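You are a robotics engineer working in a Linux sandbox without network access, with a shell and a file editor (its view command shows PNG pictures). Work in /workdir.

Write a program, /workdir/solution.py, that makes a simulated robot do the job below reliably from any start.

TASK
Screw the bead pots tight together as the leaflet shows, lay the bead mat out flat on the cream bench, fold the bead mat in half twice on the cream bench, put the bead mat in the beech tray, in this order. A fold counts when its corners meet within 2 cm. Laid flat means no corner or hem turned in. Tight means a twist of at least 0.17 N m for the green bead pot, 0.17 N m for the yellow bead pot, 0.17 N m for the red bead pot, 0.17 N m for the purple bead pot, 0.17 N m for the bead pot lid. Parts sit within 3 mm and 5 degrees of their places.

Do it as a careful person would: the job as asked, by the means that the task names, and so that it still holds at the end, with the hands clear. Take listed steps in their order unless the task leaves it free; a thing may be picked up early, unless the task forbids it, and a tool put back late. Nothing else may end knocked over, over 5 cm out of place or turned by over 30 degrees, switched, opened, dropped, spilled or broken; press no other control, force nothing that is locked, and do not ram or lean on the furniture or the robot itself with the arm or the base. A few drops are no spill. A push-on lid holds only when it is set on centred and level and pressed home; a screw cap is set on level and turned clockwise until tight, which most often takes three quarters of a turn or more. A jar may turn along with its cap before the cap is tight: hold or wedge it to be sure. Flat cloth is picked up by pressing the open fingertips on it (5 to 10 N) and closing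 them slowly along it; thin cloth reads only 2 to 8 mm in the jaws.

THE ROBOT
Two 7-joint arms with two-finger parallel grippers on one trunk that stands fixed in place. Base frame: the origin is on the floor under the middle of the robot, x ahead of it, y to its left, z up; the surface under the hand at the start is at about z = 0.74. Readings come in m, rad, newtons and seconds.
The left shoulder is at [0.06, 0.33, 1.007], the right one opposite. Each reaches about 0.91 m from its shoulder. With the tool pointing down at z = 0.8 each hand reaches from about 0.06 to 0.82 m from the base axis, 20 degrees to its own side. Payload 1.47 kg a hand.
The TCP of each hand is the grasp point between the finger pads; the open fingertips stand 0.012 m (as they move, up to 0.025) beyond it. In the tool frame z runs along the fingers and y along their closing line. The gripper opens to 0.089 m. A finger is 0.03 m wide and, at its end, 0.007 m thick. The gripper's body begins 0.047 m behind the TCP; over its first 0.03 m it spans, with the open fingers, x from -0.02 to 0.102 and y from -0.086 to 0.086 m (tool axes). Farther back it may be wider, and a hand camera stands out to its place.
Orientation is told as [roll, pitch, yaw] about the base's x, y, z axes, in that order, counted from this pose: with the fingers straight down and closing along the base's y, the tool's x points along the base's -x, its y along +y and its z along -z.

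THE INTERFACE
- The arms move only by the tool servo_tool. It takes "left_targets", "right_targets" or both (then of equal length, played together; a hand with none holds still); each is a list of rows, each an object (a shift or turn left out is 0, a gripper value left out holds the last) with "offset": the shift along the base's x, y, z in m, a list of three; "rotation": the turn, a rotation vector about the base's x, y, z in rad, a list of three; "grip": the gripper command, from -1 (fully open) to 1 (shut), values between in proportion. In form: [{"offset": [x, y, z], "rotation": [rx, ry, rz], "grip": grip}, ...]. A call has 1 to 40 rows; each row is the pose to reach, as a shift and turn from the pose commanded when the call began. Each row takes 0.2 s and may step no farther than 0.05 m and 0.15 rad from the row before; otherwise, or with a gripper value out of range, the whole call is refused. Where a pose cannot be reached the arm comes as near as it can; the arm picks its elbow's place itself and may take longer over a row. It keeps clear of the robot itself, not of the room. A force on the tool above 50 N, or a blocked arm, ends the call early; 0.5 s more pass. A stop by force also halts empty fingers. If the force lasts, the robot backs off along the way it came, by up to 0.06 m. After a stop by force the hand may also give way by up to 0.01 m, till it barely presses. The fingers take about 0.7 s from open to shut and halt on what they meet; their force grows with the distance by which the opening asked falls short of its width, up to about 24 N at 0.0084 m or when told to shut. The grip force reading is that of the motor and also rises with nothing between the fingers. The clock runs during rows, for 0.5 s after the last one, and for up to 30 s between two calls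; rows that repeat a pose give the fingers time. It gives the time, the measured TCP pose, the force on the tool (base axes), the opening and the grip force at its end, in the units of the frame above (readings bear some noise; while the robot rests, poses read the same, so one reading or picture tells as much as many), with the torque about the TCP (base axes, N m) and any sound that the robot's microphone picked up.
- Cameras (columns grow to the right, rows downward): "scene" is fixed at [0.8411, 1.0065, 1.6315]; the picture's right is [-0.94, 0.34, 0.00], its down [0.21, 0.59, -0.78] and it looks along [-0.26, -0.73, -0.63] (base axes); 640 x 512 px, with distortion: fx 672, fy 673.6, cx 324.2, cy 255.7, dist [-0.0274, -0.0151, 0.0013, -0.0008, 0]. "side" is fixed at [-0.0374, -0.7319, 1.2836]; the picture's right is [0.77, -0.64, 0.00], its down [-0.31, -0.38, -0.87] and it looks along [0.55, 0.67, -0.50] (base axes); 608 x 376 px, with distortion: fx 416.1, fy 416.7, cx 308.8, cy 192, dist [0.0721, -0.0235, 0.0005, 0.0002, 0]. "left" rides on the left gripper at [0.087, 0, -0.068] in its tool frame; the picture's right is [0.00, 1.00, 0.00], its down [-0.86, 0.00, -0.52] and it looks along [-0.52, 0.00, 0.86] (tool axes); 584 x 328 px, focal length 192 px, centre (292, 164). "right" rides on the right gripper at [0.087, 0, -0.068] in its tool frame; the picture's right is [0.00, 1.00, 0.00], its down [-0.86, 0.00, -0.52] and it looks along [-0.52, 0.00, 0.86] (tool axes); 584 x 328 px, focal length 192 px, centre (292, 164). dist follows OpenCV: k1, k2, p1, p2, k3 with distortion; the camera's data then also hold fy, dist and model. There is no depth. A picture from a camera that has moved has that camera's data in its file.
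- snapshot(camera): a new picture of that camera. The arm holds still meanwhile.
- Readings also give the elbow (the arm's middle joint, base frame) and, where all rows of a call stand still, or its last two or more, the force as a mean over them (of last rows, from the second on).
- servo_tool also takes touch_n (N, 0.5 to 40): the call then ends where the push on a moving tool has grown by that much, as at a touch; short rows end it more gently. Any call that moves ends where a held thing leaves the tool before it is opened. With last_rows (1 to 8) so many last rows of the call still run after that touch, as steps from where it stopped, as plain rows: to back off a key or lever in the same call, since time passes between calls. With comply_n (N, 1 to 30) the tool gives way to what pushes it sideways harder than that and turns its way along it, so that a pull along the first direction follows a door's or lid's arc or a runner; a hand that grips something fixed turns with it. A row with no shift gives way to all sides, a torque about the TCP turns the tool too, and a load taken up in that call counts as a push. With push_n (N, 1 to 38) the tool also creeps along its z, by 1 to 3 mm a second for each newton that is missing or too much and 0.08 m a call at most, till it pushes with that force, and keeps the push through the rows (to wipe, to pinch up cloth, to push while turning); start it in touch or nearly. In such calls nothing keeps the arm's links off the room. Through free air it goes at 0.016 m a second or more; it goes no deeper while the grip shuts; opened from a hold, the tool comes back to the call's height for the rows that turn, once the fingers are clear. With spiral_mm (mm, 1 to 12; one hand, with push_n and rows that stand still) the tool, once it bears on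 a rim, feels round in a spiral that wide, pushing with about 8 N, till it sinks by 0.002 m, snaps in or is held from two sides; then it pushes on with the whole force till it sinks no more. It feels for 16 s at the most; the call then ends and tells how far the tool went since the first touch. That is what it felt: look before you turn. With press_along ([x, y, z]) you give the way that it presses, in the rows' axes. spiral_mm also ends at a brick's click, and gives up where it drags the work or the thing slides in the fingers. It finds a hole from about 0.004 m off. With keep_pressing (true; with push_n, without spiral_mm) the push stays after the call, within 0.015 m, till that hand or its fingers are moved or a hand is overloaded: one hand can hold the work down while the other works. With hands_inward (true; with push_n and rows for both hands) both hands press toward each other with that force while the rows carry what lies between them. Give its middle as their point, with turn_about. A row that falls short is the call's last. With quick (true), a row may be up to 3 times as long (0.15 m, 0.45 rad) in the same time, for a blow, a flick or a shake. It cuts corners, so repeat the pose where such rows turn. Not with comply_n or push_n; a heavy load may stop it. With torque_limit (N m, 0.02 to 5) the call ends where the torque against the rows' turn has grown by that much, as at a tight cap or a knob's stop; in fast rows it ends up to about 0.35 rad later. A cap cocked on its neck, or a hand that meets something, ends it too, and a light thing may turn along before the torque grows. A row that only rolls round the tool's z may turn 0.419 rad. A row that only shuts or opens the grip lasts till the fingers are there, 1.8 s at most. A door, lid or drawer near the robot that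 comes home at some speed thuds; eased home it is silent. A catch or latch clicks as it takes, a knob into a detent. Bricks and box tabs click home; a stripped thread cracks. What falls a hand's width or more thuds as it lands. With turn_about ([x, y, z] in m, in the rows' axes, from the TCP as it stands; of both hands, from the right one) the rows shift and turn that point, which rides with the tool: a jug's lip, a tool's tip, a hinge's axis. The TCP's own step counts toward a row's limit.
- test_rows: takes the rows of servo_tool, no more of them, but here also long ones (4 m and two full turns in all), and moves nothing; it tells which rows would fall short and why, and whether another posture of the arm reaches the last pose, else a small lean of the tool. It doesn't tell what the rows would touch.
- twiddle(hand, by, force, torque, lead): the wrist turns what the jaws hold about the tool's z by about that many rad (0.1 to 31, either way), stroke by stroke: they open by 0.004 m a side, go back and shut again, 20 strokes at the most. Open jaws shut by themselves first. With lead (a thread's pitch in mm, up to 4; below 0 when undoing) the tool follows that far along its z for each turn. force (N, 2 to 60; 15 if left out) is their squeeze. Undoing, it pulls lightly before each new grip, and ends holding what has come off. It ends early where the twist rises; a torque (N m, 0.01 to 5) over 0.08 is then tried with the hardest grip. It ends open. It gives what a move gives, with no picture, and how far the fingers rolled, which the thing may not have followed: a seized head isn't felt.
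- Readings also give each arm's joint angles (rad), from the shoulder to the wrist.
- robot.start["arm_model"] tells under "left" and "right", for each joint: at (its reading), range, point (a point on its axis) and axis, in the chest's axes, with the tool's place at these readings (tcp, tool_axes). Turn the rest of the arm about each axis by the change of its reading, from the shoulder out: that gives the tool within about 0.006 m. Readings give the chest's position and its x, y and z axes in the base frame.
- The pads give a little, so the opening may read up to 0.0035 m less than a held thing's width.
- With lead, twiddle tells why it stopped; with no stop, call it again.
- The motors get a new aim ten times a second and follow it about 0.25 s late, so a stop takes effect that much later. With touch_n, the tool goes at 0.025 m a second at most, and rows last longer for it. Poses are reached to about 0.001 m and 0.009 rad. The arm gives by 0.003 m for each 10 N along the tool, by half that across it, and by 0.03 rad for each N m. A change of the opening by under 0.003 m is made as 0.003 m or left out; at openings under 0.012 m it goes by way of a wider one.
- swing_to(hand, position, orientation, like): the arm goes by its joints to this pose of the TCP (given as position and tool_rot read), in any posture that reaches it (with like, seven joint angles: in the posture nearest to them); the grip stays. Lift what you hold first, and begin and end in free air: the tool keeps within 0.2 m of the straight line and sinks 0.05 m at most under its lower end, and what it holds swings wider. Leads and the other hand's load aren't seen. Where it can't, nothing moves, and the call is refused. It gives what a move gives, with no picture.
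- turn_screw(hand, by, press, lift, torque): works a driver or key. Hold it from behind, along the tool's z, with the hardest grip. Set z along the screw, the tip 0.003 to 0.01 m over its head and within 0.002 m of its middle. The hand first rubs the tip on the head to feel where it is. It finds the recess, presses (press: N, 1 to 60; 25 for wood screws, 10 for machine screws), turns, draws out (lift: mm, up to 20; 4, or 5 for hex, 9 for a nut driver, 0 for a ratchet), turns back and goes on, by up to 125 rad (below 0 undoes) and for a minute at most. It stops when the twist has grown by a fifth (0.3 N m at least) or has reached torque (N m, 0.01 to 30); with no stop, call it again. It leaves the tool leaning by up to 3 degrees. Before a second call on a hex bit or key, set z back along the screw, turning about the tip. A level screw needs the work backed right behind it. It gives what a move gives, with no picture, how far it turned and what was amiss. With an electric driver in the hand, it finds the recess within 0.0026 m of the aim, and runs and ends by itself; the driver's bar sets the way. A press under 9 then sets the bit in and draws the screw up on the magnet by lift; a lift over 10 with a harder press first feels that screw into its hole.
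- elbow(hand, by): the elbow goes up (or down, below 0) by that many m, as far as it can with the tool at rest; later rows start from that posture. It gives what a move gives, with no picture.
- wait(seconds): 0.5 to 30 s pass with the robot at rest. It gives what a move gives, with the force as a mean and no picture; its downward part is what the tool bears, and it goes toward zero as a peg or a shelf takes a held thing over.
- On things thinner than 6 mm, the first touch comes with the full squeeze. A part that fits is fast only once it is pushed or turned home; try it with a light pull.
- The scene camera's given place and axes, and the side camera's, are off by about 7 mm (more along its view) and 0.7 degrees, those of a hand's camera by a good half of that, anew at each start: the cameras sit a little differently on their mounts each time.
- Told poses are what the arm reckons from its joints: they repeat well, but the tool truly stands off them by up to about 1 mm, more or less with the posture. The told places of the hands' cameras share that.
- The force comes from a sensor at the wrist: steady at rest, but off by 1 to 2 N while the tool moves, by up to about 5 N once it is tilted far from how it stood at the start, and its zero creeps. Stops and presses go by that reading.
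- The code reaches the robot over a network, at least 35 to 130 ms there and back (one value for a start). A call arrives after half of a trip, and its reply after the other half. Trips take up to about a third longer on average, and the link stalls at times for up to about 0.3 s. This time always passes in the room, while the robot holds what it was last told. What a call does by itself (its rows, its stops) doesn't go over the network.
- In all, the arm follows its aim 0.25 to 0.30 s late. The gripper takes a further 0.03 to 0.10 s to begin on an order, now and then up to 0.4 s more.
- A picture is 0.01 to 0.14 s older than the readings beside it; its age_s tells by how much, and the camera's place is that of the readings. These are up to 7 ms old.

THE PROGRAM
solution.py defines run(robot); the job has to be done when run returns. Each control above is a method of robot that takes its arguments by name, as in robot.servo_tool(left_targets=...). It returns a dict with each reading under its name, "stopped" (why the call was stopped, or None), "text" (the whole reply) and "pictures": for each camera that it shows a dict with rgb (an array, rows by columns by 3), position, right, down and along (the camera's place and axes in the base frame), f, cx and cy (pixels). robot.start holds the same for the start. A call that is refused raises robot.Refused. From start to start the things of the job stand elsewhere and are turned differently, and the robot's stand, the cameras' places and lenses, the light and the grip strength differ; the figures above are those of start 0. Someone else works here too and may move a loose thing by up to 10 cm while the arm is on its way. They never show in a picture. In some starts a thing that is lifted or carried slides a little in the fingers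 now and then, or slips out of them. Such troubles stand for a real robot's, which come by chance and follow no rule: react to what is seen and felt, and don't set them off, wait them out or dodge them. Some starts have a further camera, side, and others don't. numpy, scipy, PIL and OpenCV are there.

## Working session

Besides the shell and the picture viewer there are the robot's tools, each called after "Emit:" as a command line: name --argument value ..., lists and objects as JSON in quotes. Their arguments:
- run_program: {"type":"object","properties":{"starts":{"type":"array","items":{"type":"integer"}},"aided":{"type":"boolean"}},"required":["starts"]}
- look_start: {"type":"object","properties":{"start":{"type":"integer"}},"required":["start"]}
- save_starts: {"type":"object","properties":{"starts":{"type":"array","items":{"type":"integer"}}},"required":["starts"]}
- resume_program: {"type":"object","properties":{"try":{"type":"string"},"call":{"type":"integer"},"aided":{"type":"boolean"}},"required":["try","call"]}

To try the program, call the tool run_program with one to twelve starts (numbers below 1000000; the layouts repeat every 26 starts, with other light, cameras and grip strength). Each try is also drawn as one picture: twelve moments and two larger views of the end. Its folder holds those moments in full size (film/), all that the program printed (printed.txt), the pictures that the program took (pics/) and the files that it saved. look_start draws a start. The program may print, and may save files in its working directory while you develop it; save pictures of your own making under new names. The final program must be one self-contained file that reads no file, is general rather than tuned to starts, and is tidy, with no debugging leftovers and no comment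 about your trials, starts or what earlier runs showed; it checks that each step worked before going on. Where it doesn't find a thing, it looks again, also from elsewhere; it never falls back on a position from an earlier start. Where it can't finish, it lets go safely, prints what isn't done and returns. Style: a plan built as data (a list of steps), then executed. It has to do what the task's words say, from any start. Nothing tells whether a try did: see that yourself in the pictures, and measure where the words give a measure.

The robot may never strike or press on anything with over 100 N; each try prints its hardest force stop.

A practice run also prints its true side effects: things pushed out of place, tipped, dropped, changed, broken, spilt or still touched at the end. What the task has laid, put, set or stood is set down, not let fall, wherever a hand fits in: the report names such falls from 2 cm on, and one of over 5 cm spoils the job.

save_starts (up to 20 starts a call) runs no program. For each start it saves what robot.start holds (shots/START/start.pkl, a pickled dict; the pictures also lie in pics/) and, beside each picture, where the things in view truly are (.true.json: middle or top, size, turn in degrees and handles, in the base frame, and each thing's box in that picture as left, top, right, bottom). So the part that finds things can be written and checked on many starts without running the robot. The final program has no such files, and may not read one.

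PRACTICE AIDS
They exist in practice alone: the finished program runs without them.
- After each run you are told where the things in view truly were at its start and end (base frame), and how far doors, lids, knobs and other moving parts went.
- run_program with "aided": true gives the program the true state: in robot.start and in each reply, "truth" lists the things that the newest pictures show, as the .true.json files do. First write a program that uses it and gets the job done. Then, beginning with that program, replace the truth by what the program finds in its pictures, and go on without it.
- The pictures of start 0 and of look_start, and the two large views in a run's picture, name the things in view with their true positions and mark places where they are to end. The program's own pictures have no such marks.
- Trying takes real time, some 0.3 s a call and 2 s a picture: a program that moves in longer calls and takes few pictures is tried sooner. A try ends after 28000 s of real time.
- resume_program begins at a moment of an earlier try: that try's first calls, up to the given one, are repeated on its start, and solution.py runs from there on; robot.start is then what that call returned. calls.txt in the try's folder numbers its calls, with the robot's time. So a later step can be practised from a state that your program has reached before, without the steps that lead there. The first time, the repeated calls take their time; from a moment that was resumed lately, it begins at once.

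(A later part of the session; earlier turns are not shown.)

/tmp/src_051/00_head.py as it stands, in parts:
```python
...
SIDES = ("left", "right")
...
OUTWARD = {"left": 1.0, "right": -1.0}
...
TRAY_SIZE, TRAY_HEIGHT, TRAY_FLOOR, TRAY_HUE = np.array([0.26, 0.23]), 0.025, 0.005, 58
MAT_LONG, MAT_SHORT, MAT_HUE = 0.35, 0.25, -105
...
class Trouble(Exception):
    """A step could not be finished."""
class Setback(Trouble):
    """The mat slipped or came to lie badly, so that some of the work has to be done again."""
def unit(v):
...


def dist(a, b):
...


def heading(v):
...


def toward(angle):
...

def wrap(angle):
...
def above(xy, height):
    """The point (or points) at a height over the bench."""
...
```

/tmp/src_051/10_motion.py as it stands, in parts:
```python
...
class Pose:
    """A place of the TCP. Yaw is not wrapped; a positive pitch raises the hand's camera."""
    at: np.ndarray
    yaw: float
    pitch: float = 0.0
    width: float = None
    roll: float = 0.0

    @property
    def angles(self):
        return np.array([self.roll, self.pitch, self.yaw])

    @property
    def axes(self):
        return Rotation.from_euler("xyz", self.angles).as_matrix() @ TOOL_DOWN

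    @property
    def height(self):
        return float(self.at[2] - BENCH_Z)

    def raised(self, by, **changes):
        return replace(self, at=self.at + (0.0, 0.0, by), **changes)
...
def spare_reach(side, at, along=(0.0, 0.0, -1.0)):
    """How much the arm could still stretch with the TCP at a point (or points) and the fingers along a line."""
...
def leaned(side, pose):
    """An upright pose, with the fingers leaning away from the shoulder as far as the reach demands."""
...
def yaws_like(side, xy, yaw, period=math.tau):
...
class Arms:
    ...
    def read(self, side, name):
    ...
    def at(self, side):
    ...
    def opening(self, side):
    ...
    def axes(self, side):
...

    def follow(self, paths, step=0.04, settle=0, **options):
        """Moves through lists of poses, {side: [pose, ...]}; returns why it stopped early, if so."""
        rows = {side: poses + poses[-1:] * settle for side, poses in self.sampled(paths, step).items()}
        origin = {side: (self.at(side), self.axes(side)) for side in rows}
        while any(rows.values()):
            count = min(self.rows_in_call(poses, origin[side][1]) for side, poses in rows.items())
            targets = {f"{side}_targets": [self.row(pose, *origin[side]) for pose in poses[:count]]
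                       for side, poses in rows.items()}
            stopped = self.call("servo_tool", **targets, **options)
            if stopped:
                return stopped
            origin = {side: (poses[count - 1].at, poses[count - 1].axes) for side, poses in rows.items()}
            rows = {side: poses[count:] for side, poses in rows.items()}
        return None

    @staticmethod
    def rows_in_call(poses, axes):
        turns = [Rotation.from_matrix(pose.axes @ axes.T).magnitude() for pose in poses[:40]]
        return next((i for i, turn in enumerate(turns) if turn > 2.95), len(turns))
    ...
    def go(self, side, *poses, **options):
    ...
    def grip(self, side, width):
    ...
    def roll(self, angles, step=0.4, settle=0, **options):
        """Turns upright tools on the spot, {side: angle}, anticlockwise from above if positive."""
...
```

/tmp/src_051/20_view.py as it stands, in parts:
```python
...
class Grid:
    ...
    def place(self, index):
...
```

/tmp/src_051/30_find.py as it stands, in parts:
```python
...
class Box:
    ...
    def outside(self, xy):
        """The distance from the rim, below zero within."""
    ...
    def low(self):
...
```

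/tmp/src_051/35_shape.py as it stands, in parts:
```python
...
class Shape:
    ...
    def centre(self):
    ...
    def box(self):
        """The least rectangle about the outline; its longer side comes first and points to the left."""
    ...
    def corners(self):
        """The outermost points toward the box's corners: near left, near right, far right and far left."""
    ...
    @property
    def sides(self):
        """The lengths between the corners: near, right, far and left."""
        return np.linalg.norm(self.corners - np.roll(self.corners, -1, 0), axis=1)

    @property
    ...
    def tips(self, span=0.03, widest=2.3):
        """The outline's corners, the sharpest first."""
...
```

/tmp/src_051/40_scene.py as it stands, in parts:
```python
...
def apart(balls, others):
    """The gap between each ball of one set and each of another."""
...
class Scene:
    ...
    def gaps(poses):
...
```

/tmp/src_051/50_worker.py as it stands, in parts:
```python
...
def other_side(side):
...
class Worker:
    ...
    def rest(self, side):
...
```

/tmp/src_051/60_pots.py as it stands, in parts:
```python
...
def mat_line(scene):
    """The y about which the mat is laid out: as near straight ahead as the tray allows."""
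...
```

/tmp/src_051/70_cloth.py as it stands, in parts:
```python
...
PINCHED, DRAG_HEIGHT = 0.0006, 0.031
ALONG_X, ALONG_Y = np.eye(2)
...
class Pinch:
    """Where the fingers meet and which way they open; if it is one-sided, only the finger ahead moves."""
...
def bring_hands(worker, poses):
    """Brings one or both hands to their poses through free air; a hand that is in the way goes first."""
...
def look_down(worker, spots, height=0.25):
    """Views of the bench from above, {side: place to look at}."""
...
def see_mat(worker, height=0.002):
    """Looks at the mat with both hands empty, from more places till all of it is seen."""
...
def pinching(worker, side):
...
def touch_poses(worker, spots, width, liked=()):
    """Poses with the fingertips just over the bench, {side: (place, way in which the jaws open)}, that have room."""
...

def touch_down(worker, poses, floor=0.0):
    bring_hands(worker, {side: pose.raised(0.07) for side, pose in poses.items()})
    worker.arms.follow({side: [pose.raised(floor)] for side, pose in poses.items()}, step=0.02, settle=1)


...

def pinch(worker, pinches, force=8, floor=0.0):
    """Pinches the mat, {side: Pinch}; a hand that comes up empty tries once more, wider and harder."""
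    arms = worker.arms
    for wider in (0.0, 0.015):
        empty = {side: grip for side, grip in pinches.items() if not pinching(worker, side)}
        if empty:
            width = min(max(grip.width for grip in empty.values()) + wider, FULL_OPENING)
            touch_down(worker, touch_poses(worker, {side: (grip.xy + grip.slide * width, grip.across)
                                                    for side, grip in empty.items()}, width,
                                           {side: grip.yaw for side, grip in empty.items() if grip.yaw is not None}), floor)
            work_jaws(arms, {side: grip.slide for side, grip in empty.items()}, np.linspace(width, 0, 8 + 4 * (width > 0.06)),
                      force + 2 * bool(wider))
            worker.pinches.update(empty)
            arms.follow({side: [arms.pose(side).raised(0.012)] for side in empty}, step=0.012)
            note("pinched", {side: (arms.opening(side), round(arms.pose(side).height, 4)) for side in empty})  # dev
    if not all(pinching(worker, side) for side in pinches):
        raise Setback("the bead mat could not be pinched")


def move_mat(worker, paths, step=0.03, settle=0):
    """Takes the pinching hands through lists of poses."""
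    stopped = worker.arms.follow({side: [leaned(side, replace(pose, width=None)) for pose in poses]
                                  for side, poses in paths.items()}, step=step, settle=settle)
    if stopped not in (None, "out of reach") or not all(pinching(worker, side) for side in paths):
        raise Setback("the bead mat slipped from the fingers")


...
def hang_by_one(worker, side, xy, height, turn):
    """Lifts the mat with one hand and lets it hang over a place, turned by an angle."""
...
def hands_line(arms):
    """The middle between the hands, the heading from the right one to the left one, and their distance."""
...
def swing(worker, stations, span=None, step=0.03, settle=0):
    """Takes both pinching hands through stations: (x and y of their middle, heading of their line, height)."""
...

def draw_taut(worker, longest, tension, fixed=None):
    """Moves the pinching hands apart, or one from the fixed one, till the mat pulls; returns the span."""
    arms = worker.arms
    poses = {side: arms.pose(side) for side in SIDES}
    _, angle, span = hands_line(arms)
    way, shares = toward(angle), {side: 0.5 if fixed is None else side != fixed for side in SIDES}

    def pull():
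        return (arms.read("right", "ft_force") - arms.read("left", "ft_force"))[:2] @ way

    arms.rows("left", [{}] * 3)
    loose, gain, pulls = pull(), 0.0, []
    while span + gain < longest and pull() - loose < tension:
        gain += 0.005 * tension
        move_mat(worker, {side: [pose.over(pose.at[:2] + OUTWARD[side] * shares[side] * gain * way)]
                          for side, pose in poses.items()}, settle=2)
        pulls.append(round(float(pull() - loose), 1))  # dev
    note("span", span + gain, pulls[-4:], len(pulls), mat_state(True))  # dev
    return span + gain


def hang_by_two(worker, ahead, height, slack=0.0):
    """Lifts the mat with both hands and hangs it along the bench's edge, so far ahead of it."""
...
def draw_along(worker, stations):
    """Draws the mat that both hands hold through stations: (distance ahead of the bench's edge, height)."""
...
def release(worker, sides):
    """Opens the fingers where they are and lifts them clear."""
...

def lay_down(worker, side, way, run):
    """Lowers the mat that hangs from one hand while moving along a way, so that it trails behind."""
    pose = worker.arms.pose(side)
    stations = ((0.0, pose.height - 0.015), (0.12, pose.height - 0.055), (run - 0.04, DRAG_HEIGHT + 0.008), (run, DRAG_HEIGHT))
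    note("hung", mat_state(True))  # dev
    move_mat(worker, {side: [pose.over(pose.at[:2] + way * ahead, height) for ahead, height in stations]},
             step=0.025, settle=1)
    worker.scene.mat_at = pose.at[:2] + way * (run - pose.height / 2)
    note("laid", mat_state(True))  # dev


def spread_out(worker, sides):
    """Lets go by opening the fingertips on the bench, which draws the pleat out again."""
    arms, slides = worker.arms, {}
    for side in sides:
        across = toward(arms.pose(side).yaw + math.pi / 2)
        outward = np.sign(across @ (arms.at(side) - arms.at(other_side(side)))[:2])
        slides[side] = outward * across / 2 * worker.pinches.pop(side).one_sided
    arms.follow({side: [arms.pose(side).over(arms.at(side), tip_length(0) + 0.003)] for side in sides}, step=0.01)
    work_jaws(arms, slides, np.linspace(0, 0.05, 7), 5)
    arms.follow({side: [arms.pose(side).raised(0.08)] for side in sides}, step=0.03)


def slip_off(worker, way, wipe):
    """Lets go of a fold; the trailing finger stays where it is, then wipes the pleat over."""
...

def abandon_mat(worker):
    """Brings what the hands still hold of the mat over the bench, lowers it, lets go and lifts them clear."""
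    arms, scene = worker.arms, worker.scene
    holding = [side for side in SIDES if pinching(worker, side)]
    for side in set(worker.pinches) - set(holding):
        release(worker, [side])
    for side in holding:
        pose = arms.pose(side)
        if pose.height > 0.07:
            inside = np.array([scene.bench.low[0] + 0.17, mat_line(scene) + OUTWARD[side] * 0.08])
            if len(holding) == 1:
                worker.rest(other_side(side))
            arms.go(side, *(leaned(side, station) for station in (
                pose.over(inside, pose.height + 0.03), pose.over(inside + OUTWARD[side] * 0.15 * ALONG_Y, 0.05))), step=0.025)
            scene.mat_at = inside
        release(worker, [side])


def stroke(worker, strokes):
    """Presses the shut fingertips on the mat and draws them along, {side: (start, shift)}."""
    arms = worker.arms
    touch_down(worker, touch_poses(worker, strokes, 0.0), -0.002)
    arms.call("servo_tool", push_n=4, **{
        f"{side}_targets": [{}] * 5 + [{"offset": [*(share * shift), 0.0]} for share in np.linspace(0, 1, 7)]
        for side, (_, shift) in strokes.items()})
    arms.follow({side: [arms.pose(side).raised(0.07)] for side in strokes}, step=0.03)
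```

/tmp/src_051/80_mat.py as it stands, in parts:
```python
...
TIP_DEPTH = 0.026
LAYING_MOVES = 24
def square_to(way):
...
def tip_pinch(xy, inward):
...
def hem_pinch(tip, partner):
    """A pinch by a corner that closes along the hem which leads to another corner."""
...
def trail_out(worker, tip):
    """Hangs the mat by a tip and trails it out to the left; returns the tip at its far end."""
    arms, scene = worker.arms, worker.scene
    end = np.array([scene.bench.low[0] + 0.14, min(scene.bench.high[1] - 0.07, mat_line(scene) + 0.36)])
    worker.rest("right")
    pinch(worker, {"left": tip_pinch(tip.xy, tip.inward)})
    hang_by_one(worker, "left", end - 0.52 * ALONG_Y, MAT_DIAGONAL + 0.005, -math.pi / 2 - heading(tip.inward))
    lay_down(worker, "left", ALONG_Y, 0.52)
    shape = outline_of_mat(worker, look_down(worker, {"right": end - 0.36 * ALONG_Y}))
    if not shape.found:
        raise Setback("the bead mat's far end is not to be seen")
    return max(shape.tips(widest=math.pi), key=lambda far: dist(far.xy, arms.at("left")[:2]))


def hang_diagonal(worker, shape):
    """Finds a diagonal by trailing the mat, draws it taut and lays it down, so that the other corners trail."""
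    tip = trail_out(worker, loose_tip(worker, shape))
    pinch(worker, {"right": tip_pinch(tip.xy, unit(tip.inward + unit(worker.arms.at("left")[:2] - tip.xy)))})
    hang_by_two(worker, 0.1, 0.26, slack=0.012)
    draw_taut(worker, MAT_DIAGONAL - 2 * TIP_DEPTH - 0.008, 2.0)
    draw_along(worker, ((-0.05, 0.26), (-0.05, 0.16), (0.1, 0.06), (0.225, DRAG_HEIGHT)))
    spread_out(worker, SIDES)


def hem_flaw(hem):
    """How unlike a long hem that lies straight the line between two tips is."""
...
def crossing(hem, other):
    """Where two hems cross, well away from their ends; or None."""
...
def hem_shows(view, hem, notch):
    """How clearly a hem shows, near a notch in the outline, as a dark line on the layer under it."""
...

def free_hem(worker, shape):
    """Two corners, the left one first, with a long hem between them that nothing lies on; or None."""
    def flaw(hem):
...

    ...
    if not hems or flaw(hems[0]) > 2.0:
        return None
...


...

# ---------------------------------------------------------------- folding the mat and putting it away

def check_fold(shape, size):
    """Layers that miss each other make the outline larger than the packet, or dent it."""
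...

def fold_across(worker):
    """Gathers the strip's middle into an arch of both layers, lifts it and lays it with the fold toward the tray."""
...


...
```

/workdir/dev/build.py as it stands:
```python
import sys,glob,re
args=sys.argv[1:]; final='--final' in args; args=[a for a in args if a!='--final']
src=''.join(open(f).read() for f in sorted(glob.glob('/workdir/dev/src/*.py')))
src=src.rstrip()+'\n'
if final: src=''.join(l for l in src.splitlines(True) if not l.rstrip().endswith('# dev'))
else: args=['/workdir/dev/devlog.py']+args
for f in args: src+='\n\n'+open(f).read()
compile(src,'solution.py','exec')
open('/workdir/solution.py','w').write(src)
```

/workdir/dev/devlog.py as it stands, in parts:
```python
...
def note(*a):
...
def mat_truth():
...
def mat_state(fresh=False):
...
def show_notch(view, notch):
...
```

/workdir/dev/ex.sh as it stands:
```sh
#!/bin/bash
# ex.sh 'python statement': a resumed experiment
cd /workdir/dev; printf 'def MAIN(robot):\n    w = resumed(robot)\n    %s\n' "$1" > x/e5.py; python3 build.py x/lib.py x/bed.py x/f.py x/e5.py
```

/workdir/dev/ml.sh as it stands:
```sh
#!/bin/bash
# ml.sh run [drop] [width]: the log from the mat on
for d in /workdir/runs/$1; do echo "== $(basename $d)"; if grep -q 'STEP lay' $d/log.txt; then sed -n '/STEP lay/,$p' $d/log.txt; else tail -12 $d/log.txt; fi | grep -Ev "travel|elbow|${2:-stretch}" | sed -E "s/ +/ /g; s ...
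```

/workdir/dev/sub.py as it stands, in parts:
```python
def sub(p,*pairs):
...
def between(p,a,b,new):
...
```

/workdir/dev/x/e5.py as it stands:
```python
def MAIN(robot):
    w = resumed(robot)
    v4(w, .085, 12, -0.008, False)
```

```bash
cd /workdir/dev; cat > /tmp/e.py <<'E'
from sub import *
sub('10_motion.py',
('''    def follow(self, paths, step=0.04, settle=0, **options):
        """Moves through lists of poses, {side: [pose, ...]}; returns why it stopped early, if so."""''',
'''    def follow(self, paths, step=0.04, settle=0, persist=False, **options):
        """Moves through lists of poses, {side: [pose, ...]}; returns why it stopped early, if so.

        If it persists, it goes on past poses that are out of reach.
        """'''),
('''            if stopped:
                return stopped
            origin = {side: (poses[count - 1].at, poses[count - 1].axes) for side, poses in rows.items()}
            rows = {side: poses[count:] for side, poses in rows.items()}
''','''            origin = {side: (poses[count - 1].at, poses[count - 1].axes) for side, poses in rows.items()}
            rows = {side: poses[count:] for side, poses in rows.items()}
            if stopped == "out of reach" and persist and any(rows.values()):
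                return self.follow(rows, step, 0, persist, **options) or stopped
            if stopped:
                return stopped
'''))
sub('70_cloth.py',
('''    bring_hands(worker, {side: pose.raised(0.07) for side, pose in poses.items()})
    worker.arms.follow({side: [pose.raised(floor)] for side, pose in poses.items()}, step=0.02, settle=1)
''','''    """Lowers the hands to their poses, or till they bear on the mat."""
    arms = worker.arms
    bring_hands(worker, {side: pose.raised(0.07) for side, pose in poses.items()})
    arms.follow({side: [pose.raised(0.025)] for side, pose in poses.items()}, step=0.025, settle=1)
    if any(dist(arms.at(side), pose.raised(0.025).at) > 0.012 for side, pose in poses.items()):
        raise Setback("a hand cannot get at the bead mat")
    arms.follow({side: [pose] for side, pose in poses.items()}, step=0.005, settle=1, touch_n=12)
'''),
('def touch_down(worker, poses, floor=0.0):','def touch_down(worker, poses):'),
('def pinch(worker, pinches, force=8, floor=0.0):','def pinch(worker, pinches, force=8):'),
('if grip.yaw is not None}), floor)','if grip.yaw is not None}))'),
('''def move_mat(worker, paths, step=0.03, settle=0):
    """Takes the pinching hands through lists of poses."""
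    stopped = worker.arms.follow({side: [leaned(side, replace(pose, width=None)) for pose in poses]
                                  for side, poses in paths.items()}, step=step, settle=settle)
''','''def move_mat(worker, paths, step=0.03, settle=0, upright=True):
    """Takes the pinching hands through lists of poses."""
    if upright:
        paths = {side: [leaned(side, pose) for pose in poses] for side, poses in paths.items()}
    stopped = worker.arms.follow(paths, step, settle, persist=True)
'''),
('''def draw_taut(worker, longest, tension, fixed=None):
    """Moves the pinching hands apart, or one from the fixed one, till the mat pulls; returns the span."""''',
'''def draw_taut(worker, longest, tension):
    """Moves the pinching hands apart till the mat pulls."""'''),
('    way, shares = toward(angle), {side: 0.5 if fixed is None else side != fixed for side in SIDES}\n','    way = toward(angle)\n'),
('OUTWARD[side] * shares[side] * gain * way','OUTWARD[side] * gain / 2 * way'),
('''  # dev
    return span + gain
''','''  # dev
'''),
('touch_down(worker, touch_poses(worker, strokes, 0.0), -0.002)','touch_down(worker, touch_poses(worker, strokes, 0.0))'),
)
between('70_cloth.py','def lay_down','def spread_out','''def lay_down(worker, side, end, way, run):
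    """Lowers the mat that hangs from one hand while moving along a way, so that it trails behind."""
    pose = worker.arms.pose(side)
    stations = ((run, pose.height - 0.015), (run - 0.12, pose.height - 0.055), (0.04, DRAG_HEIGHT + 0.008), (0.0, DRAG_HEIGHT))
    note("hung", mat_state(True))  # dev
    move_mat(worker, {side: [pose.over(end - way * back, height) for back, height in stations]}, step=0.025, settle=1)
    worker.scene.mat_at = end - way * pose.height / 2
    note("laid", mat_state(True))  # dev


''')
between('70_cloth.py','def abandon_mat','def stroke','''def abandon_mat(worker):
    """Brings what a hand still holds of the mat over the bench, lowers it, lets go and lifts the hands clear."""
    arms, scene = worker.arms, worker.scene
    keeper = next((side for side in SIDES if pinching(worker, side) and arms.pose(side).height > 0.07), None)
    for side in set(worker.pinches) - {keeper}:
        release(worker, [side])
    if keeper:
        pose, outward = arms.pose(keeper), OUTWARD[keeper] * ALONG_Y
        scene.mat_at = np.array([scene.bench.low[0] + 0.17, mat_line(scene)])
        worker.rest(other_side(keeper))
        stations = pose.over(pose.at, 0.4), pose.over(scene.mat_at - 0.1 * outward, 0.4), pose.over(scene.mat_at + 0.2 * outward, 0.05)
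        arms.go(keeper, *(leaned(keeper, station) for station in stations), step=0.025, persist=True)
        release(worker, [keeper])
    for side in SIDES:
        if arms.pose(side).height < 0.1:
            arms.go(side, arms.pose(side).over(arms.at(side), 0.12))


''')
sub('35_shape.py',
('''    def sides(self):
        """The lengths between the corners: near, right, far and left."""
        return np.linalg.norm(self.corners - np.roll(self.corners, -1, 0), axis=1)
''','''    def lacks(self):
        """By how much the sides are shorter than the mat's: near, right, far and left."""
        return np.tile((MAT_LONG, MAT_SHORT), 2) - np.linalg.norm(self.corners - np.roll(self.corners, -1, 0), axis=1)
'''),
('''    @property
    def squared(self):
        """Whether all four corners are sharp, as they are when none is turned in."""
        return all(any(dist(tip.xy, corner) < 0.01 for tip in self.tips(widest=1.95)) for corner in self.corners)
''','''    @property
    def blunt(self):
        """Which of the corners are not sharp, as one is that is turned in."""
        sharp = self.tips(widest=1.95)
        return np.array([not any(dist(tip.xy, corner) < 0.01 for tip in sharp) for corner in self.corners])
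'''))
sub('80_mat.py',
('lay_down(worker, "left", ALONG_Y, 0.52)','lay_down(worker, "left", end, ALONG_Y, 0.52)'),
('''    pinch(worker, {"right": tip_pinch(tip.xy, unit(tip.inward + unit(worker.arms.at("left")[:2] - tip.xy)))})
''','''    diagonal = worker.arms.at("left")[:2] - tip.xy
    if diagonal[1] < 0.2:
        raise Setback("the bead mat stays bunched up")
    pinch(worker, {"right": tip_pinch(tip.xy, unit(tip.inward + unit(diagonal)))})
'''))
between('80_mat.py','def free_hem','# ---------------------------------------------------------------- folding','''def graspable(scene, hem):
    """Whether two corners lie so that each hand can get at one."""
    left, right = (tip.xy for tip in hem)
    return (dist(left, right) > 0.26 and unit(left - right)[1] > 0.4
            and all(scene.bench.outside(tip.xy + TIP_DEPTH * tip.inward) < -0.008
                    and spare_reach(side, above(tip.xy, 0.03)) > -0.08 for side, tip in zip(SIDES, hem)))


def free_hem(worker, shape):
    """Two corners, the left one first, with a long hem between them that nothing lies on; or None."""
    def flaw(hem):
        return hem_flaw(hem) + 0.8 * (worker.trailing @ (hem[0].xy + hem[1].xy - 2 * shape.centre) < 0)

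    hems = sorted(itertools.combinations(sorted(shape.tips(), key=lambda tip: -tip.xy[1]), 2), key=flaw)
    note("hems", [(round(float(flaw(hem)), 2), (hem[0].xy * 100).round().tolist(), (hem[1].xy * 100).round().tolist()) for hem in hems[:2]])  # dev
    if not hems or flaw(hems[0]) > 2.0:
        return None
    best = hems[0]
    for rival in hems[1:]:
        notch = crossing(best, rival)
        if notch is not None and hem_flaw(rival) < 2.6 and 0.4 < shape.share < 0.7:
            view = look_down(worker, {"left" if notch[1] > 0 else "right": notch}, 0.085)[0]
            show_notch(view, notch)  # dev
            best = max((best, rival), key=lambda hem: hem_shows(view, hem, notch))
            break
    return best if graspable(worker.scene, best) else None


def lay_by_hem(worker, shape, hem, overturn=False):
    """Hangs the mat by a long hem and lays it out with that hem leading, if need be on its other face."""
    left, right = hem
    near = square_to(left.xy - right.xy) @ (shape.centre - right.xy) < 0 and not overturn
    pinch(worker, {"left": hem_pinch(left, right.xy), "right": hem_pinch(right, left.xy)})
    hang_by_two(worker, 0.32 if near else 0.1, 0.28, slack=0.012)
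    draw_taut(worker, MAT_LONG - 0.06, 1.2)
    if near:
        draw_along(worker, ((0.32, 0.27), (0.2, 0.2), (0.07, DRAG_HEIGHT + 0.012), (0.045, DRAG_HEIGHT)))
        spread_out(worker, SIDES)
    elif overturn:
        draw_along(worker, ((-0.07, 0.27), (-0.07, 0.19), (0.17, 0.07), (0.25, 0.055)))
        release(worker, SIDES)
    else:
        draw_along(worker, ((-0.03, 0.27), (-0.03, 0.17), (0.17, DRAG_HEIGHT + 0.012), (0.275, DRAG_HEIGHT)))
        spread_out(worker, SIDES)


def scrape(worker, shape, hem):
    """Draws the mat by its sound hem over the bench's edge, which opens a flap under it or turns that one up."""
    left, right = hem
    lay_by_hem(worker, shape, hem, overturn=square_to(left.xy - right.xy) @ (shape.centre - right.xy) < 0)


def sound_hem(worker, shape):
    """The long hem that has no blunt corner, or None."""
    for ends in ([0, 1], [3, 2]):
        if not shape.blunt[ends].any():
            hem = tuple(min(shape.tips(), key=lambda tip: dist(tip.xy, corner)) for corner in shape.corners[ends])
            if hem_flaw(hem) < 1.2 and graspable(worker.scene, hem):
                return hem
    return None


def brush(worker, shape):
    """Brushes outward just above the mat where most of a corner is missing, to turn back a flap that lies on top."""
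    creases = [(shape.rim[np.argmin(np.linalg.norm(shape.rim - corner, axis=1))], corner) for corner in shape.box.corners]
    crease, corner = max(creases, key=lambda pair: dist(*pair))
    way, side = unit(corner - crease), "left" if corner[1] > shape.centre[1] else "right"
    worker.rest(other_side(side))
    poses = touch_poses(worker, {side: (2 * crease - corner - 0.035 * way, way)}, 0.0)
    touch_down(worker, poses)
    end = leaned(side, poses[side].over(corner))
    worker.arms.go(side, end, end.raised(0.07), step=0.012)


def smooth(worker, shape):
    """Strokes the two corners of the side that lacks most apart."""
    first = np.argmax(shape.lacks)
    ends = sorted(shape.corners[[first, (first + 1) % 4]], key=heading, reverse=True)
    strokes = {}
    for side, corner, other in zip(SIDES, ends, ends[::-1]):
        outward = unit(corner - shape.centre)
        strokes[side] = corner - 0.024 * outward, 0.03 * unit(unit(corner - other) + 0.25 * outward)
    stroke(worker, strokes)


def next_move(worker, shape, moves, gained):
    """What to do next to a mat that has had some moves, with the arguments for it; None once it lies flat."""
    bench = worker.scene.bench
    strokes = len(list(itertools.takewhile(lambda move: move is smooth, reversed(moves))))
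    spread = shape.share > 0.86 and bench.outside(shape.rim).max() < 0 and shape.rim[:, 0].max() < bench.low[0] + 0.34
    note("flat?", round(shape.share, 3), (shape.lacks * 1000).round(), round(shape.dents * 1000), shape.blunt * 1)  # dev
    if spread and shape.blunt.any():
        if moves[-1:] != [brush]:
            return brush, ()
        if scrape not in moves[-3:] and (hem := sound_hem(worker, shape)):
            return scrape, (hem,)
    elif spread:
        if shape.share > 0.955 and shape.lacks.max() < 0.013 + 0.001 * strokes and shape.dents < 0.009 + 0.001 * strokes:
            return None
        if strokes < 3 and shape.lacks.max() < 0.045:
            return smooth, ()
    hopeful = shape.share > 0.65 or moves[-1:] == [hang_diagonal] or (moves and gained)
    since = list(itertools.takewhile(lambda move: move is not hang_diagonal, reversed(moves)))
    if hopeful and since.count(lay_by_hem) < 4 and (hem := free_hem(worker, shape)):
        return lay_by_hem, (hem,)
    return hang_diagonal, ()


def lay_flat(worker):
    """Hangs the mat by a diagonal, then by its long hems, and smooths it, till all of it lies open."""
    moves, share = [], 0.0
    for _ in range(LAYING_MOVES):
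        shape = see_mat(worker)
        choice, share = next_move(worker, shape, moves, shape.share > share + 0.06), shape.share
        if choice is None:
            return
        move, arguments = choice
        moves.append(move)
        note("ACT", move.__name__.split("_")[-1])  # dev
        try:
            move(worker, shape, *arguments)
        except Setback as e:
            note("setback", e)  # dev
            abandon_mat(worker)
    raise Trouble("the bead mat would not lie flat")


''')
between('80_mat.py','def fold_across',None,'''def tilted(pose, way, tilt):
    """The pose with the hand leaning forward along a way in which its jaws open, so that the fingers point back."""
    return replace(pose, pitch=0.0, roll=-tilt * np.sign(toward(pose.yaw + math.pi / 2) @ way))


def draw_off(worker, width):
    """Opens the leaning right hand a little and draws it off the fold."""
    arms = worker.arms
    pose = arms.pose("right")
    arms.go("right", pose.raised(0.003, width=width / 2), pose.raised(0.005, width=width), settle=1)
    back = replace(pose, at=pose.raised(0.005).at - 0.06 * pose.axes[:, 2])
    arms.go("right", back, back.raised(0.06), back.raised(0.1, roll=0.0), step=0.02)
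    worker.pinches.clear()


def fold_across(worker):
    """Gathers the strip's middle into an arch of both layers, lifts it and lays it with the fold toward the tray."""
    arms, scene = worker.arms, worker.scene
    strip = see_mat(worker).box
    end = np.array([np.clip(scene.tray.centre[0], *scene.bench.low[0] + np.array([0.13, 0.2])), mat_line(scene) - 0.1])
    worker.rest("left")
    pinch(worker, {"right": Pinch(strip.place((F2["along"], F2["across"])), toward(strip.yaw), F2["width"], yaw=F2["yaw"])}, force=F2["force"])
    note("arched", mat_state(True))  # dev
    hang_by_one(worker, "right", end + 0.23 * ALONG_Y, MAT_LONG / 2 + 0.01, math.pi / 2 - strip.yaw)
    note("hung", mat_state(True))  # dev
    pose = arms.pose("right")
    stations = ((0.21, 0.165, 0.1), (0.14, 0.125, 0.5), (0.05, 0.06, 0.9), (0.0, 0.038, 1.0))
    move_mat(worker, {"right": [tilted(pose.over(end + back * ALONG_Y, height), -ALONG_Y, share * F2["tilt"])
                                for back, height, share in stations]}, step=0.02, settle=1, upright=False)
    note("laid", mat_state(True))  # dev
    scene.mat_at = end + 0.08 * ALONG_Y
    draw_off(worker, 0.03)
    check_fold(see_mat(worker), (MAT_LONG / 2, MAT_SHORT / 2))


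def put_in_tray(worker):
    """Takes the packet by its fold and draws it over the tray's rim, so that its layers trail together."""
    arms, tray = worker.arms, worker.scene.tray
    packet = see_mat(worker).box
    ways = [(toward(tray.yaw + turn * math.pi / 2), tray.size[turn % 2]) for turn in range(4)]
    way, length = min(ways, key=lambda option: option[0][1])
    spine, lead = packet.place((-packet.size[0] / 2, 0.0)), -toward(packet.yaw)
    end = tray.centre + way * min(MAT_LONG / 4, length / 2 - 0.035)
    worker.rest("left")
    yaw = min(yaws_like("right", spine, packet.yaw + math.pi / 2, math.pi), key=lambda yaw: abs(yaw - F2["yaw"]))
    pose = tilted(Pose(above(spine + F2["short"] * lead, 0.043), yaw, width=0.05), lead, 0.98)
    bring_hands(worker, {"right": pose.over(pose.at[:2] + 0.04 * lead, 0.11)})
    arms.go("right", pose.over(pose.at[:2] + 0.035 * lead), pose, step=0.015, settle=1)
    arms.go("right", *(pose.raised(-0.008 * share, width=0.05 * (1 - share)) for share in (0.25, 0.5, 0.75, 1.0)), settle=3)
    worker.pinches["right"] = Pinch(spine, lead)
    note("taken", arms.opening("right"), arms.read("right", "ft_force"), mat_state(True))  # dev
    pose = arms.pose("right")
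    over = pose.over(end, yaw=pose.yaw + wrap(heading(-way) - packet.yaw))
    move_mat(worker, {"right": [pose.over(spine + 0.04 * lead, 0.09), over.over(end - 0.2 * way, 0.09),
                                over.over(end - 0.1 * way, 0.09), over.over(end - 0.02 * way, 0.065), over.over(end, 0.056)]},
             step=0.018, settle=1, upright=False)
    note("laid", arms.read("right", "ft_force"), mat_state(True))  # dev
    draw_off(worker, 0.026)
    worker.scene.mat_at = tray.centre
    shape = see_mat(worker, TRAY_FLOOR + 0.004)
    note("in tray", tray.outside(shape.rim).max())  # dev
    check_fold(shape, (MAT_LONG / 2, MAT_SHORT / 2))


F2 = dict(along=0.0, across=-0.008, width=0.085, force=12, yaw=-3.14, tilt=1.1, short=0.002)
''')
E
PYTHONPATH=. python3 /tmp/e.py; ./ex.sh 'w.scene.mat_at = np.array([.48, 0.]); fold_across(w); put_in_tray(w)'; python3 ck.py; grep -n "163\b" /workdir/runs/045_start8/calls.txt | head -3; sed -n '/STEP lay/,$p' /workdir/runs/045_start8/log.txt | grep -E "^\[16[0-9]" | cut -c1-200 | head -5
```

```text
undefined {'folded_to'}
79:79 163.7 s servo_tool
163:163 304.1 s snapshot
```

Emit:
resume_program --try "045_start8" --call 163 --aided true

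```text
start 8: the program ran to its end; ended at 395 s after 44 calls; force stops 0; side effects: none; picture: runs/052_start8/film.png
truly, at the start (base frame, m): blue bead pot middle [0.589, -0.109, 0.756], turned -90.0 degrees; green bead pot middle [0.447, 0.023, 0.756], turned 141.0 degrees; yellow bead pot middle [0.595, 0.112, 0.756], turned 94.0 degrees; red bead pot middle [0.685, 0.299, 0.756], turned -110.0 degrees; purple bead pot middle [0.6, -0.199, 0.756], turned 6.0 degrees; bead pot lid middle [0.547, -0.022, 0.747], turned 167.0 degrees; bead mat middle [0.498, 0.227, 0.758], its own corners [[0.525, 0.357, 0.741], [0.528, 0.238, 0.754], [0.513, 0.171, 0.786], [0.573, 0.285, 0.741]], 29% lying open; cream bench top [0.587, -0.04, 0.74], turned -90.0 degrees; beech tray top [0.439, -0.409, 0.745], turned -82.0 degrees; beech tray middle [0.439, -0.409, 0.752], turned -82.0 degrees; bead pot leaflet middle [0.781, -0.04, 0.873], turned -90.0 degrees
truly, at the end (base frame, m): blue bead pot middle [0.598, -0.615, 0.756], turned -88.0 degrees; green bead pot middle [0.694, 0.536, 0.756], turned 127.0 degrees; yellow bead pot middle [0.634, 0.533, 0.756], turned 63.0 degrees; red bead pot middle [0.57, 0.537, 0.756], turned -100.0 degrees; purple bead pot middle [0.534, -0.616, 0.756], turned 4.0 degrees; bead pot lid middle [0.655, -0.616, 0.747], turned 130.0 degrees; bead mat middle [0.413, -0.199, 0.745], its own corners [[0.356, -0.111, 0.745], [0.348, -0.116, 0.741], [0.341, -0.133, 0.741], [0.357, -0.123, 0.746]], 27% lying open; cream bench top [0.587, -0.04, 0.74], turned -90.0 degrees; beech tray top [0.439, -0.409, 0.745], turned -82.0 degrees; beech tray middle [0.439, -0.409, 0.752], turned -82.0 degrees; bead pot leaflet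 middle [0.781, -0.04, 0.873], turned -90.0 degrees
<run_path>.Setback: the bead mat slipped from the fingers
```

```bash
cd /workdir/dev; ls -t /workdir/runs | head -2; ./ml.sh "$(ls -t /workdir/runs | head -1)" stretch 200; cat /workdir/runs/$(ls -t /workdir/runs | head -1)/log.txt | grep -v travel | head -12 | cut -c1-200
```

```text
052_start8
051_start18
== 052_start8
41 taken 0.0008 [1.8 1. 1.7] open 0.26 top 31 [11,21,11,18,27,13] [[402,70,5],[392,67,1],[382,52,1],[401,59,6]]
42 ! servo_tool stopped in row 14 (right hand): the held thing left the tool; the commanded pose is now the measured one []
42 0.056)]},
 ^^^^^^^^^^^^^^^^^^^^^^^^^^^^^^^^^^^^^^^^^^^^^^^^^^^^^^^^^^^^^^^^^^^^^^^^^^^^^^^^^^^^^^^^^^^^^^
 step=0.018,settle=1,upright=False)
 ^^^^^^^^^^^^^^^^^^^^^^^^^^^^^^^^^^^^
 File "solution.py",line 1578,in move_mat
 raise Setback("the slipped from the fingers")
<run_path>.Setback: the slipped from the fingers

44 END B[598,-615,16]/0 top[0,0]/0 cpu 3.7746
[8 308s] mat area 0.514 True open 0.51 top 12 d01,23,03,12,02,13 [354, 349, 6, 2, 354, 349] [[421,174,3],[418,-180,1],[418,-180,3],[417,169,3]]
[9 311s]    elbow left [-0.1232  0.4501  1.209 ] [-2.735  0.941  2.325  2.52  -0.634  1.41  -2.281]
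[10 312s]   ! elbow None ['left hand out of reach, approached as far as the arm can: row 1']
[10 312s]    elbow left [-0.1079  0.3911  1.245 ] [-2.976  0.777  2.477  2.543 -0.463  1.29  -2.45 ]
[16 348s] pinched {'right': (0.0044, 0.0307)}
[17 348s] arched open 0.39 top 42 d01,23,03,12,02,13 [283, 277, 7, 2, 283, 277] [[450,140,2],[421,-142,1],[422,-142,3],[447,134,3]]
[19 351s] hung open 0.07 top 196 d01,23,03,12,02,13 [9, 24, 15, 10, 18, 18] [[397,131,11],[388,128,11],[384,120,16],[395,141,22]]
[21 355s] laid open 0.25 top 52 d01,23,03,12,02,13 [11, 21, 11, 18, 27, 13] [[402,70,5],[392,67,1],[382,52,1],[401,59,6]]
[29 372s] mat area 0.263 True open 0.27 top 29 d01,23,03,12,02,13 [11, 21, 11, 18, 27, 13] [[402,70,5],[392,67,1],[382,52,1],[401,59,6]]
[29 372s] folded? [ 6.9 13.3] 0.263 9 GAP 27
[34 375s] mat area 0.263 True open 0.27 top 29 d01,23,03,12,02,13 [11, 21, 11, 18, 27, 13] [[402,70,5],[392,67,1],[382,52,1],[401,59,6]]
[35 379s]    elbow left [-0.1231  0.451   1.2078] [-2.731  0.944  2.328  2.522 -0.639  1.414 -2.272]
```

```bash
cd /workdir/dev; cat > x/f.py <<'E'
import os, random
def vary(options):
    o = random.SystemRandom().choice(options); note("cwd", os.getcwd(), time.time() % 10000, o); F2.update(o)
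def f2(w):
    w.scene.mat_at = np.array([.48, 0.])
    try: fold_across(w)
    except Setback: pass
    note("wall", time.time() % 10000)
E
./ex.sh 'vary([dict(across=a) for a in (0.015,0.025,0.035,0.045)]); f2(w)'
```

```text
(no output)
```

Emit:
resume_program --try "045_start8" --call 163 --aided true

```text
start 8: the program ran to its end; ended at 354 s after 31 calls; force stops 0; side effects: none; picture: runs/053_start8/film.png
truly, at the start (base frame, m): blue bead pot middle [0.589, -0.109, 0.756], turned -90.0 degrees; green bead pot middle [0.447, 0.023, 0.756], turned 141.0 degrees; yellow bead pot middle [0.595, 0.112, 0.756], turned 94.0 degrees; red bead pot middle [0.685, 0.299, 0.756], turned -110.0 degrees; purple bead pot middle [0.6, -0.199, 0.756], turned 6.0 degrees; bead pot lid middle [0.547, -0.022, 0.747], turned 167.0 degrees; bead mat middle [0.498, 0.227, 0.758], its own corners [[0.525, 0.357, 0.741], [0.528, 0.238, 0.754], [0.513, 0.171, 0.786], [0.573, 0.285, 0.741]], 29% lying open; cream bench top [0.587, -0.04, 0.74], turned -90.0 degrees; beech tray top [0.439, -0.409, 0.745], turned -82.0 degrees; beech tray middle [0.439, -0.409, 0.752], turned -82.0 degrees; bead pot leaflet middle [0.781, -0.04, 0.873], turned -90.0 degrees
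truly, at the end (base frame, m): blue bead pot middle [0.598, -0.615, 0.756], turned -88.0 degrees; green bead pot middle [0.694, 0.536, 0.756], turned 127.0 degrees; yellow bead pot middle [0.634, 0.533, 0.756], turned 63.0 degrees; red bead pot middle [0.57, 0.537, 0.756], turned -100.0 degrees; purple bead pot middle [0.534, -0.616, 0.756], turned 4.0 degrees; bead pot lid middle [0.655, -0.616, 0.747], turned 130.0 degrees; bead mat middle [0.448, -0.029, 0.746], its own corners [[0.371, 0.05, 0.741], [0.406, 0.056, 0.741], [0.393, 0.041, 0.741], [0.381, 0.048, 0.743]], 28% lying open; cream bench top [0.587, -0.04, 0.74], turned -90.0 degrees; beech tray top [0.439, -0.409, 0.745], turned -82.0 degrees; bead pot leaflet middle [0.781, -0.04, 0.873], turned -90.0 degrees; beech tray middle [0.439, -0.409, 0.752], turned -82.0 degrees
```

Emit:
resume_program --try "045_start8" --call 163 --aided true

```text
start 8: the program ran to its end; ended at 364 s after 31 calls; force stops 0; side effects: none; picture: runs/054_start8/film.png
truly, at the start (base frame, m): blue bead pot middle [0.589, -0.109, 0.756], turned -90.0 degrees; green bead pot middle [0.447, 0.023, 0.756], turned 141.0 degrees; yellow bead pot middle [0.595, 0.112, 0.756], turned 94.0 degrees; red bead pot middle [0.685, 0.299, 0.756], turned -110.0 degrees; purple bead pot middle [0.6, -0.199, 0.756], turned 6.0 degrees; bead pot lid middle [0.547, -0.022, 0.747], turned 167.0 degrees; bead mat middle [0.498, 0.227, 0.758], its own corners [[0.525, 0.357, 0.741], [0.528, 0.238, 0.754], [0.513, 0.171, 0.786], [0.573, 0.285, 0.741]], 29% lying open; cream bench top [0.587, -0.04, 0.74], turned -90.0 degrees; beech tray top [0.439, -0.409, 0.745], turned -82.0 degrees; beech tray middle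 [0.439, -0.409, 0.752], turned -82.0 degrees; bead pot leaflet middle [0.781, -0.04, 0.873], turned -90.0 degrees
truly, at the end (base frame, m): blue bead pot middle [0.598, -0.615, 0.756], turned -88.0 degrees; green bead pot middle [0.694, 0.536, 0.756], turned 127.0 degrees; yellow bead pot middle [0.634, 0.533, 0.756], turned 63.0 degrees; red bead pot middle [0.57, 0.537, 0.756], turned -100.0 degrees; purple bead pot middle [0.534, -0.616, 0.756], turned 4.0 degrees; bead pot lid middle [0.655, -0.616, 0.747], turned 130.0 degrees; bead mat middle [0.46, -0.018, 0.746], its own corners [[0.387, 0.06, 0.743], [0.407, 0.062, 0.741], [0.383, 0.038, 0.741], [0.387, 0.051, 0.743]], 26% lying open; cream bench top [0.587, -0.04, 0.74], turned -90.0 degrees; beech tray top [0.439, -0.409, 0.745], turned -82.0 degrees; bead pot leaflet middle [0.781, -0.04, 0.873], turned -90.0 degrees; beech tray middle [0.439, -0.409, 0.752], turned -82.0 degrees
```

```bash
cd /workdir/runs; for d in 053* 054*; do grep -E "cwd|wall|pinched|arched|hung|laid|folded" $d/log.txt | sed 's/d01,23,03,12,02,13//; s/, /,/g' | cut -c1-170; done
```

```text
[3 304s] cwd /workdir/runs/053_start8 1959.6295 {'across': 0.015}
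[16 330s] pinched {'right': (0.004,0.0309)}
[17 330s] arched open 0.4 top 45  [279,273,7,2,279,273] [[410,138,3],[417,-141,1],[417,-141,3],[407,132,3]]
[19 334s] hung open 0.09 top 196  [31,33,12,21,29,26] [[370,121,33],[398,123,21],[392,103,26],[377,131,35]]
[21 338s] laid open 0.26 top 46  [36,12,12,20,23,26] [[371,50,1],[406,57,1],[393,42,1],[382,47,3]]
[29 353s] folded? [ 7.4 21. ] 0.269 23 GAP 36
[29 353s] wall 2058.9312
[3 304s] cwd /workdir/runs/054_start8 2098.6758 {'across': 0.035}
[16 339s] pinched {'right': (0.006,0.0319)}
[17 339s] arched open 0.42 top 39  [275,267,9,2,275,267] [[405,138,3],[405,-137,1],[405,-137,3],[401,130,3]]
[19 342s] hung open 0.08 top 192  [7,26,6,19,26,10] [[394,149,22],[393,142,22],[385,125,27],[396,149,28]]
[21 346s] laid open 0.26 top 40  [20,12,10,33,21,23] [[387,59,2],[407,61,1],[383,38,1],[388,49,3]]
[29 363s] folded? [ 1.6 10.8] 0.262 8 GAP 34
[29 363s] wall 2227.2378
```

```bash
cd /workdir/dev; rm -f ../view/s.png; python3 mm.py 4 0.9 052_start8:0:29 053_start8:20 054_start8:20
```

```text
(no output)
```

View /workdir/view/s.png

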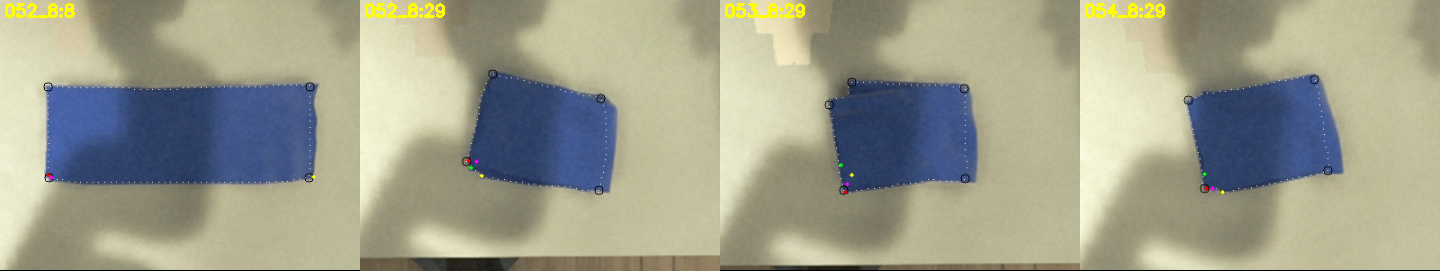

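```bash
cd /workdir/dev; sed -n '176,186p' /workdir/runs/054_start8/calls.txt; cat >> x/f.py <<'E'
def lay2(w, stations, end=(.439, -.1), step=.02):
    a = w.arms; w.pinches["right"] = None; end = np.array(end)
    pose = a.pose("right")
    for k, (back, height, tilt) in enumerate(stations):
        move_mat(w, {"right": [tilted(pose.over(end + back * ALONG_Y, height), -ALONG_Y, tilt)]}, step=step, settle=1, upright=False)
        note("st", k, mat_state(True), gaps())
E
./ex.sh 'lay2(w, ((.2,.19,.7),(.18,.17,1.4),(.12,.11,1.4),(.06,.065,1.3),(0,.04,1.1)))'
```

```text
176 319.6 s servo_tool
177 321.4 s servo_tool
178 337.6 s servo_tool
179 338.6 s servo_tool
180 338.7 s snapshot
181 342.1 s servo_tool
182 342.2 s snapshot
183 346.2 s servo_tool
184 346.2 s snapshot
185 347.5 s servo_tool
186 351.5 s servo_tool
```

Emit:
resume_program --try "054_start8" --call 181 --aided true

```text
start 8: the program ran to its end; ended at 352 s after 15 calls; force stops 0; side effects: bm mat is still touched; picture: runs/055_start8/film.png
truly, at the start (base frame, m): blue bead pot middle [0.589, -0.109, 0.756], turned -90.0 degrees; green bead pot middle [0.447, 0.023, 0.756], turned 141.0 degrees; yellow bead pot middle [0.595, 0.112, 0.756], turned 94.0 degrees; red bead pot middle [0.685, 0.299, 0.756], turned -110.0 degrees; purple bead pot middle [0.6, -0.199, 0.756], turned 6.0 degrees; bead pot lid middle [0.547, -0.022, 0.747], turned 167.0 degrees; bead mat middle [0.498, 0.227, 0.758], its own corners [[0.525, 0.357, 0.741], [0.528, 0.238, 0.754], [0.513, 0.171, 0.786], [0.573, 0.285, 0.741]], 29% lying open; cream bench top [0.587, -0.04, 0.74], turned -90.0 degrees; beech tray top [0.439, -0.409, 0.745], turned -82.0 degrees; beech tray middle [0.439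, -0.409, 0.752], turned -82.0 degrees; bead pot leaflet middle [0.781, -0.04, 0.873], turned -90.0 degrees
truly, at the end (base frame, m): blue bead pot middle [0.598, -0.615, 0.756], turned -88.0 degrees; green bead pot middle [0.694, 0.536, 0.756], turned 127.0 degrees; yellow bead pot middle [0.634, 0.533, 0.756], turned 63.0 degrees; red bead pot middle [0.57, 0.537, 0.756], turned -100.0 degrees; purple bead pot middle [0.534, -0.616, 0.756], turned 4.0 degrees; bead pot lid middle [0.655, -0.616, 0.747], turned 130.0 degrees; bead mat middle [0.459, -0.015, 0.755], its own corners [[0.38, 0.052, 0.741], [0.423, 0.045, 0.741], [0.394, 0.021, 0.741], [0.381, 0.043, 0.742]], 25% lying open; cream bench top [0.587, -0.04, 0.74], turned -90.0 degrees; beech tray top [0.439, -0.409, 0.745], turned -82.0 degrees; beech tray middle [0.439, -0.409, 0.752], turned -82.0 degrees; bead pot leaflet middle [0.781, -0.04, 0.873], turned -90.0 degrees
```

```bash
cd /workdir/runs; for d in 055*; do cat $d/log.txt | sed 's/d01,23,03,12,02,13//; s/, /,/g' | cut -c1-170; done
```

```text
[5 344s] st 0 open 0.1 top 195  [13,33,11,18,27,21] [[393,122,34],[403,116,28],[406,98,31],[393,126,44]] 33
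[7 346s] st 1 open 0.12 top 173  [13,27,23,17,25,27] [[395,114,30],[405,109,24],[407,92,27],[398,104,50]] 27
[9 348s] st 2 open 0.16 top 111  [39,46,3,21,43,40] [[394,101,1],[430,87,1],[422,68,1],[394,104,1]] 46
[11 350s] st 3 open 0.21 top 65  [42,49,3,32,47,43] [[390,101,5],[429,85,1],[411,59,1],[391,104,5]] 49
[13 352s] st 4 open 0.25 top 42  [44,26,9,38,34,42] [[380,52,1],[423,45,1],[394,21,1],[381,43,2]] 44
[15 352s] END B[598,-615,16]/0  top[0,0]/0 cpu 1.0967
```

```bash
cd /workdir/dev; cat >> x/f.py <<'E'
def lay_two(w, end, angle, way, stations, step=.022, log=False):
    if log:
        for back, h in stations:
            swing(w, [(*(end - back * way), angle, h)], step=step, settle=1); note("st", mat_state(True), gaps4())
    else: swing(w, [(*(end - back * way), angle, h) for back, h in stations], step=step, settle=1); note("laid", mat_state(True))
def gaps4():
    c = mat_truth(); return round(1000 * max(dist(a, b) for a in c for b in c))
def F1(w, angle=math.radians(60)):
    s = w.scene
    nl, nr, fr, fl = see_mat(w).corners
    ends = {"left": (fl + fr) / 2, "right": (nl + nr) / 2}
    along = unit(ends["left"] - ends["right"])
    pinch(w, {side: Pinch(end - 0.02 * OUTWARD[side] * along, square_to(along), yaw=OUTWARD[side] * math.pi) for side, end in ends.items()})
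    way = toward(angle - math.pi / 2); end = np.array([s.bench.low[0] + .18, mat_line(s)]) + .0875 * way
    mid, a0, span = hands_line(w.arms)
    swing(w, [(*mid, a0, .195), (*(end - .21 * way), angle, .21)], settle=2); note("hung", mat_state(True))
    lay_two(w, end, angle, way, ((.2, .18), (.13, .135), (.03, DRAG_HEIGHT + .012), (0, DRAG_HEIGHT)))
    slip_off(w, way, .02); s.mat_at = end - .0875 * way
def F2two(w, width=.085, force=12):
    s = w.scene
    shape = see_mat(w); box = shape.box; note("box", box.size, box.yaw)
    along = toward(box.yaw + math.pi / 2)
    spots = {"left": box.place((0, box.size[1] / 2 - .02)), "right": box.place((0, .025 - box.size[1] / 2))}
    angle = heading(along) % math.tau
    pinch(w, {side: Pinch(xy, toward(box.yaw), width, yaw={"left": angle - math.pi, "right": angle - math.tau}[side]) for side, xy in spots.items()}, force=force)
    note("arched", mat_state(True))
    way = toward(angle + math.pi / 2); end = np.array([s.bench.low[0] + .14, mat_line(s) - .095])
    mid, a0, span = hands_line(w.arms)
    swing(w, [(*mid, a0, .13), (*(end - .2 * way), angle, .135)], settle=2); note("hung", mat_state(True), gaps4())
    lay_two(w, end, angle, way, ((.18, .11), (.12, .08), (.04, DRAG_HEIGHT + .012), (0, DRAG_HEIGHT)), log=True)
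    slip_off(w, way, .045); s.mat_at = end - .06 * way
    shape = see_mat(w); note("box", shape.box.size, gaps4())
E
./ex.sh 'w.scene.mat_at = np.array([.45, 0.]); F1(w); F2two(w)'
```

```text
(no output)
```

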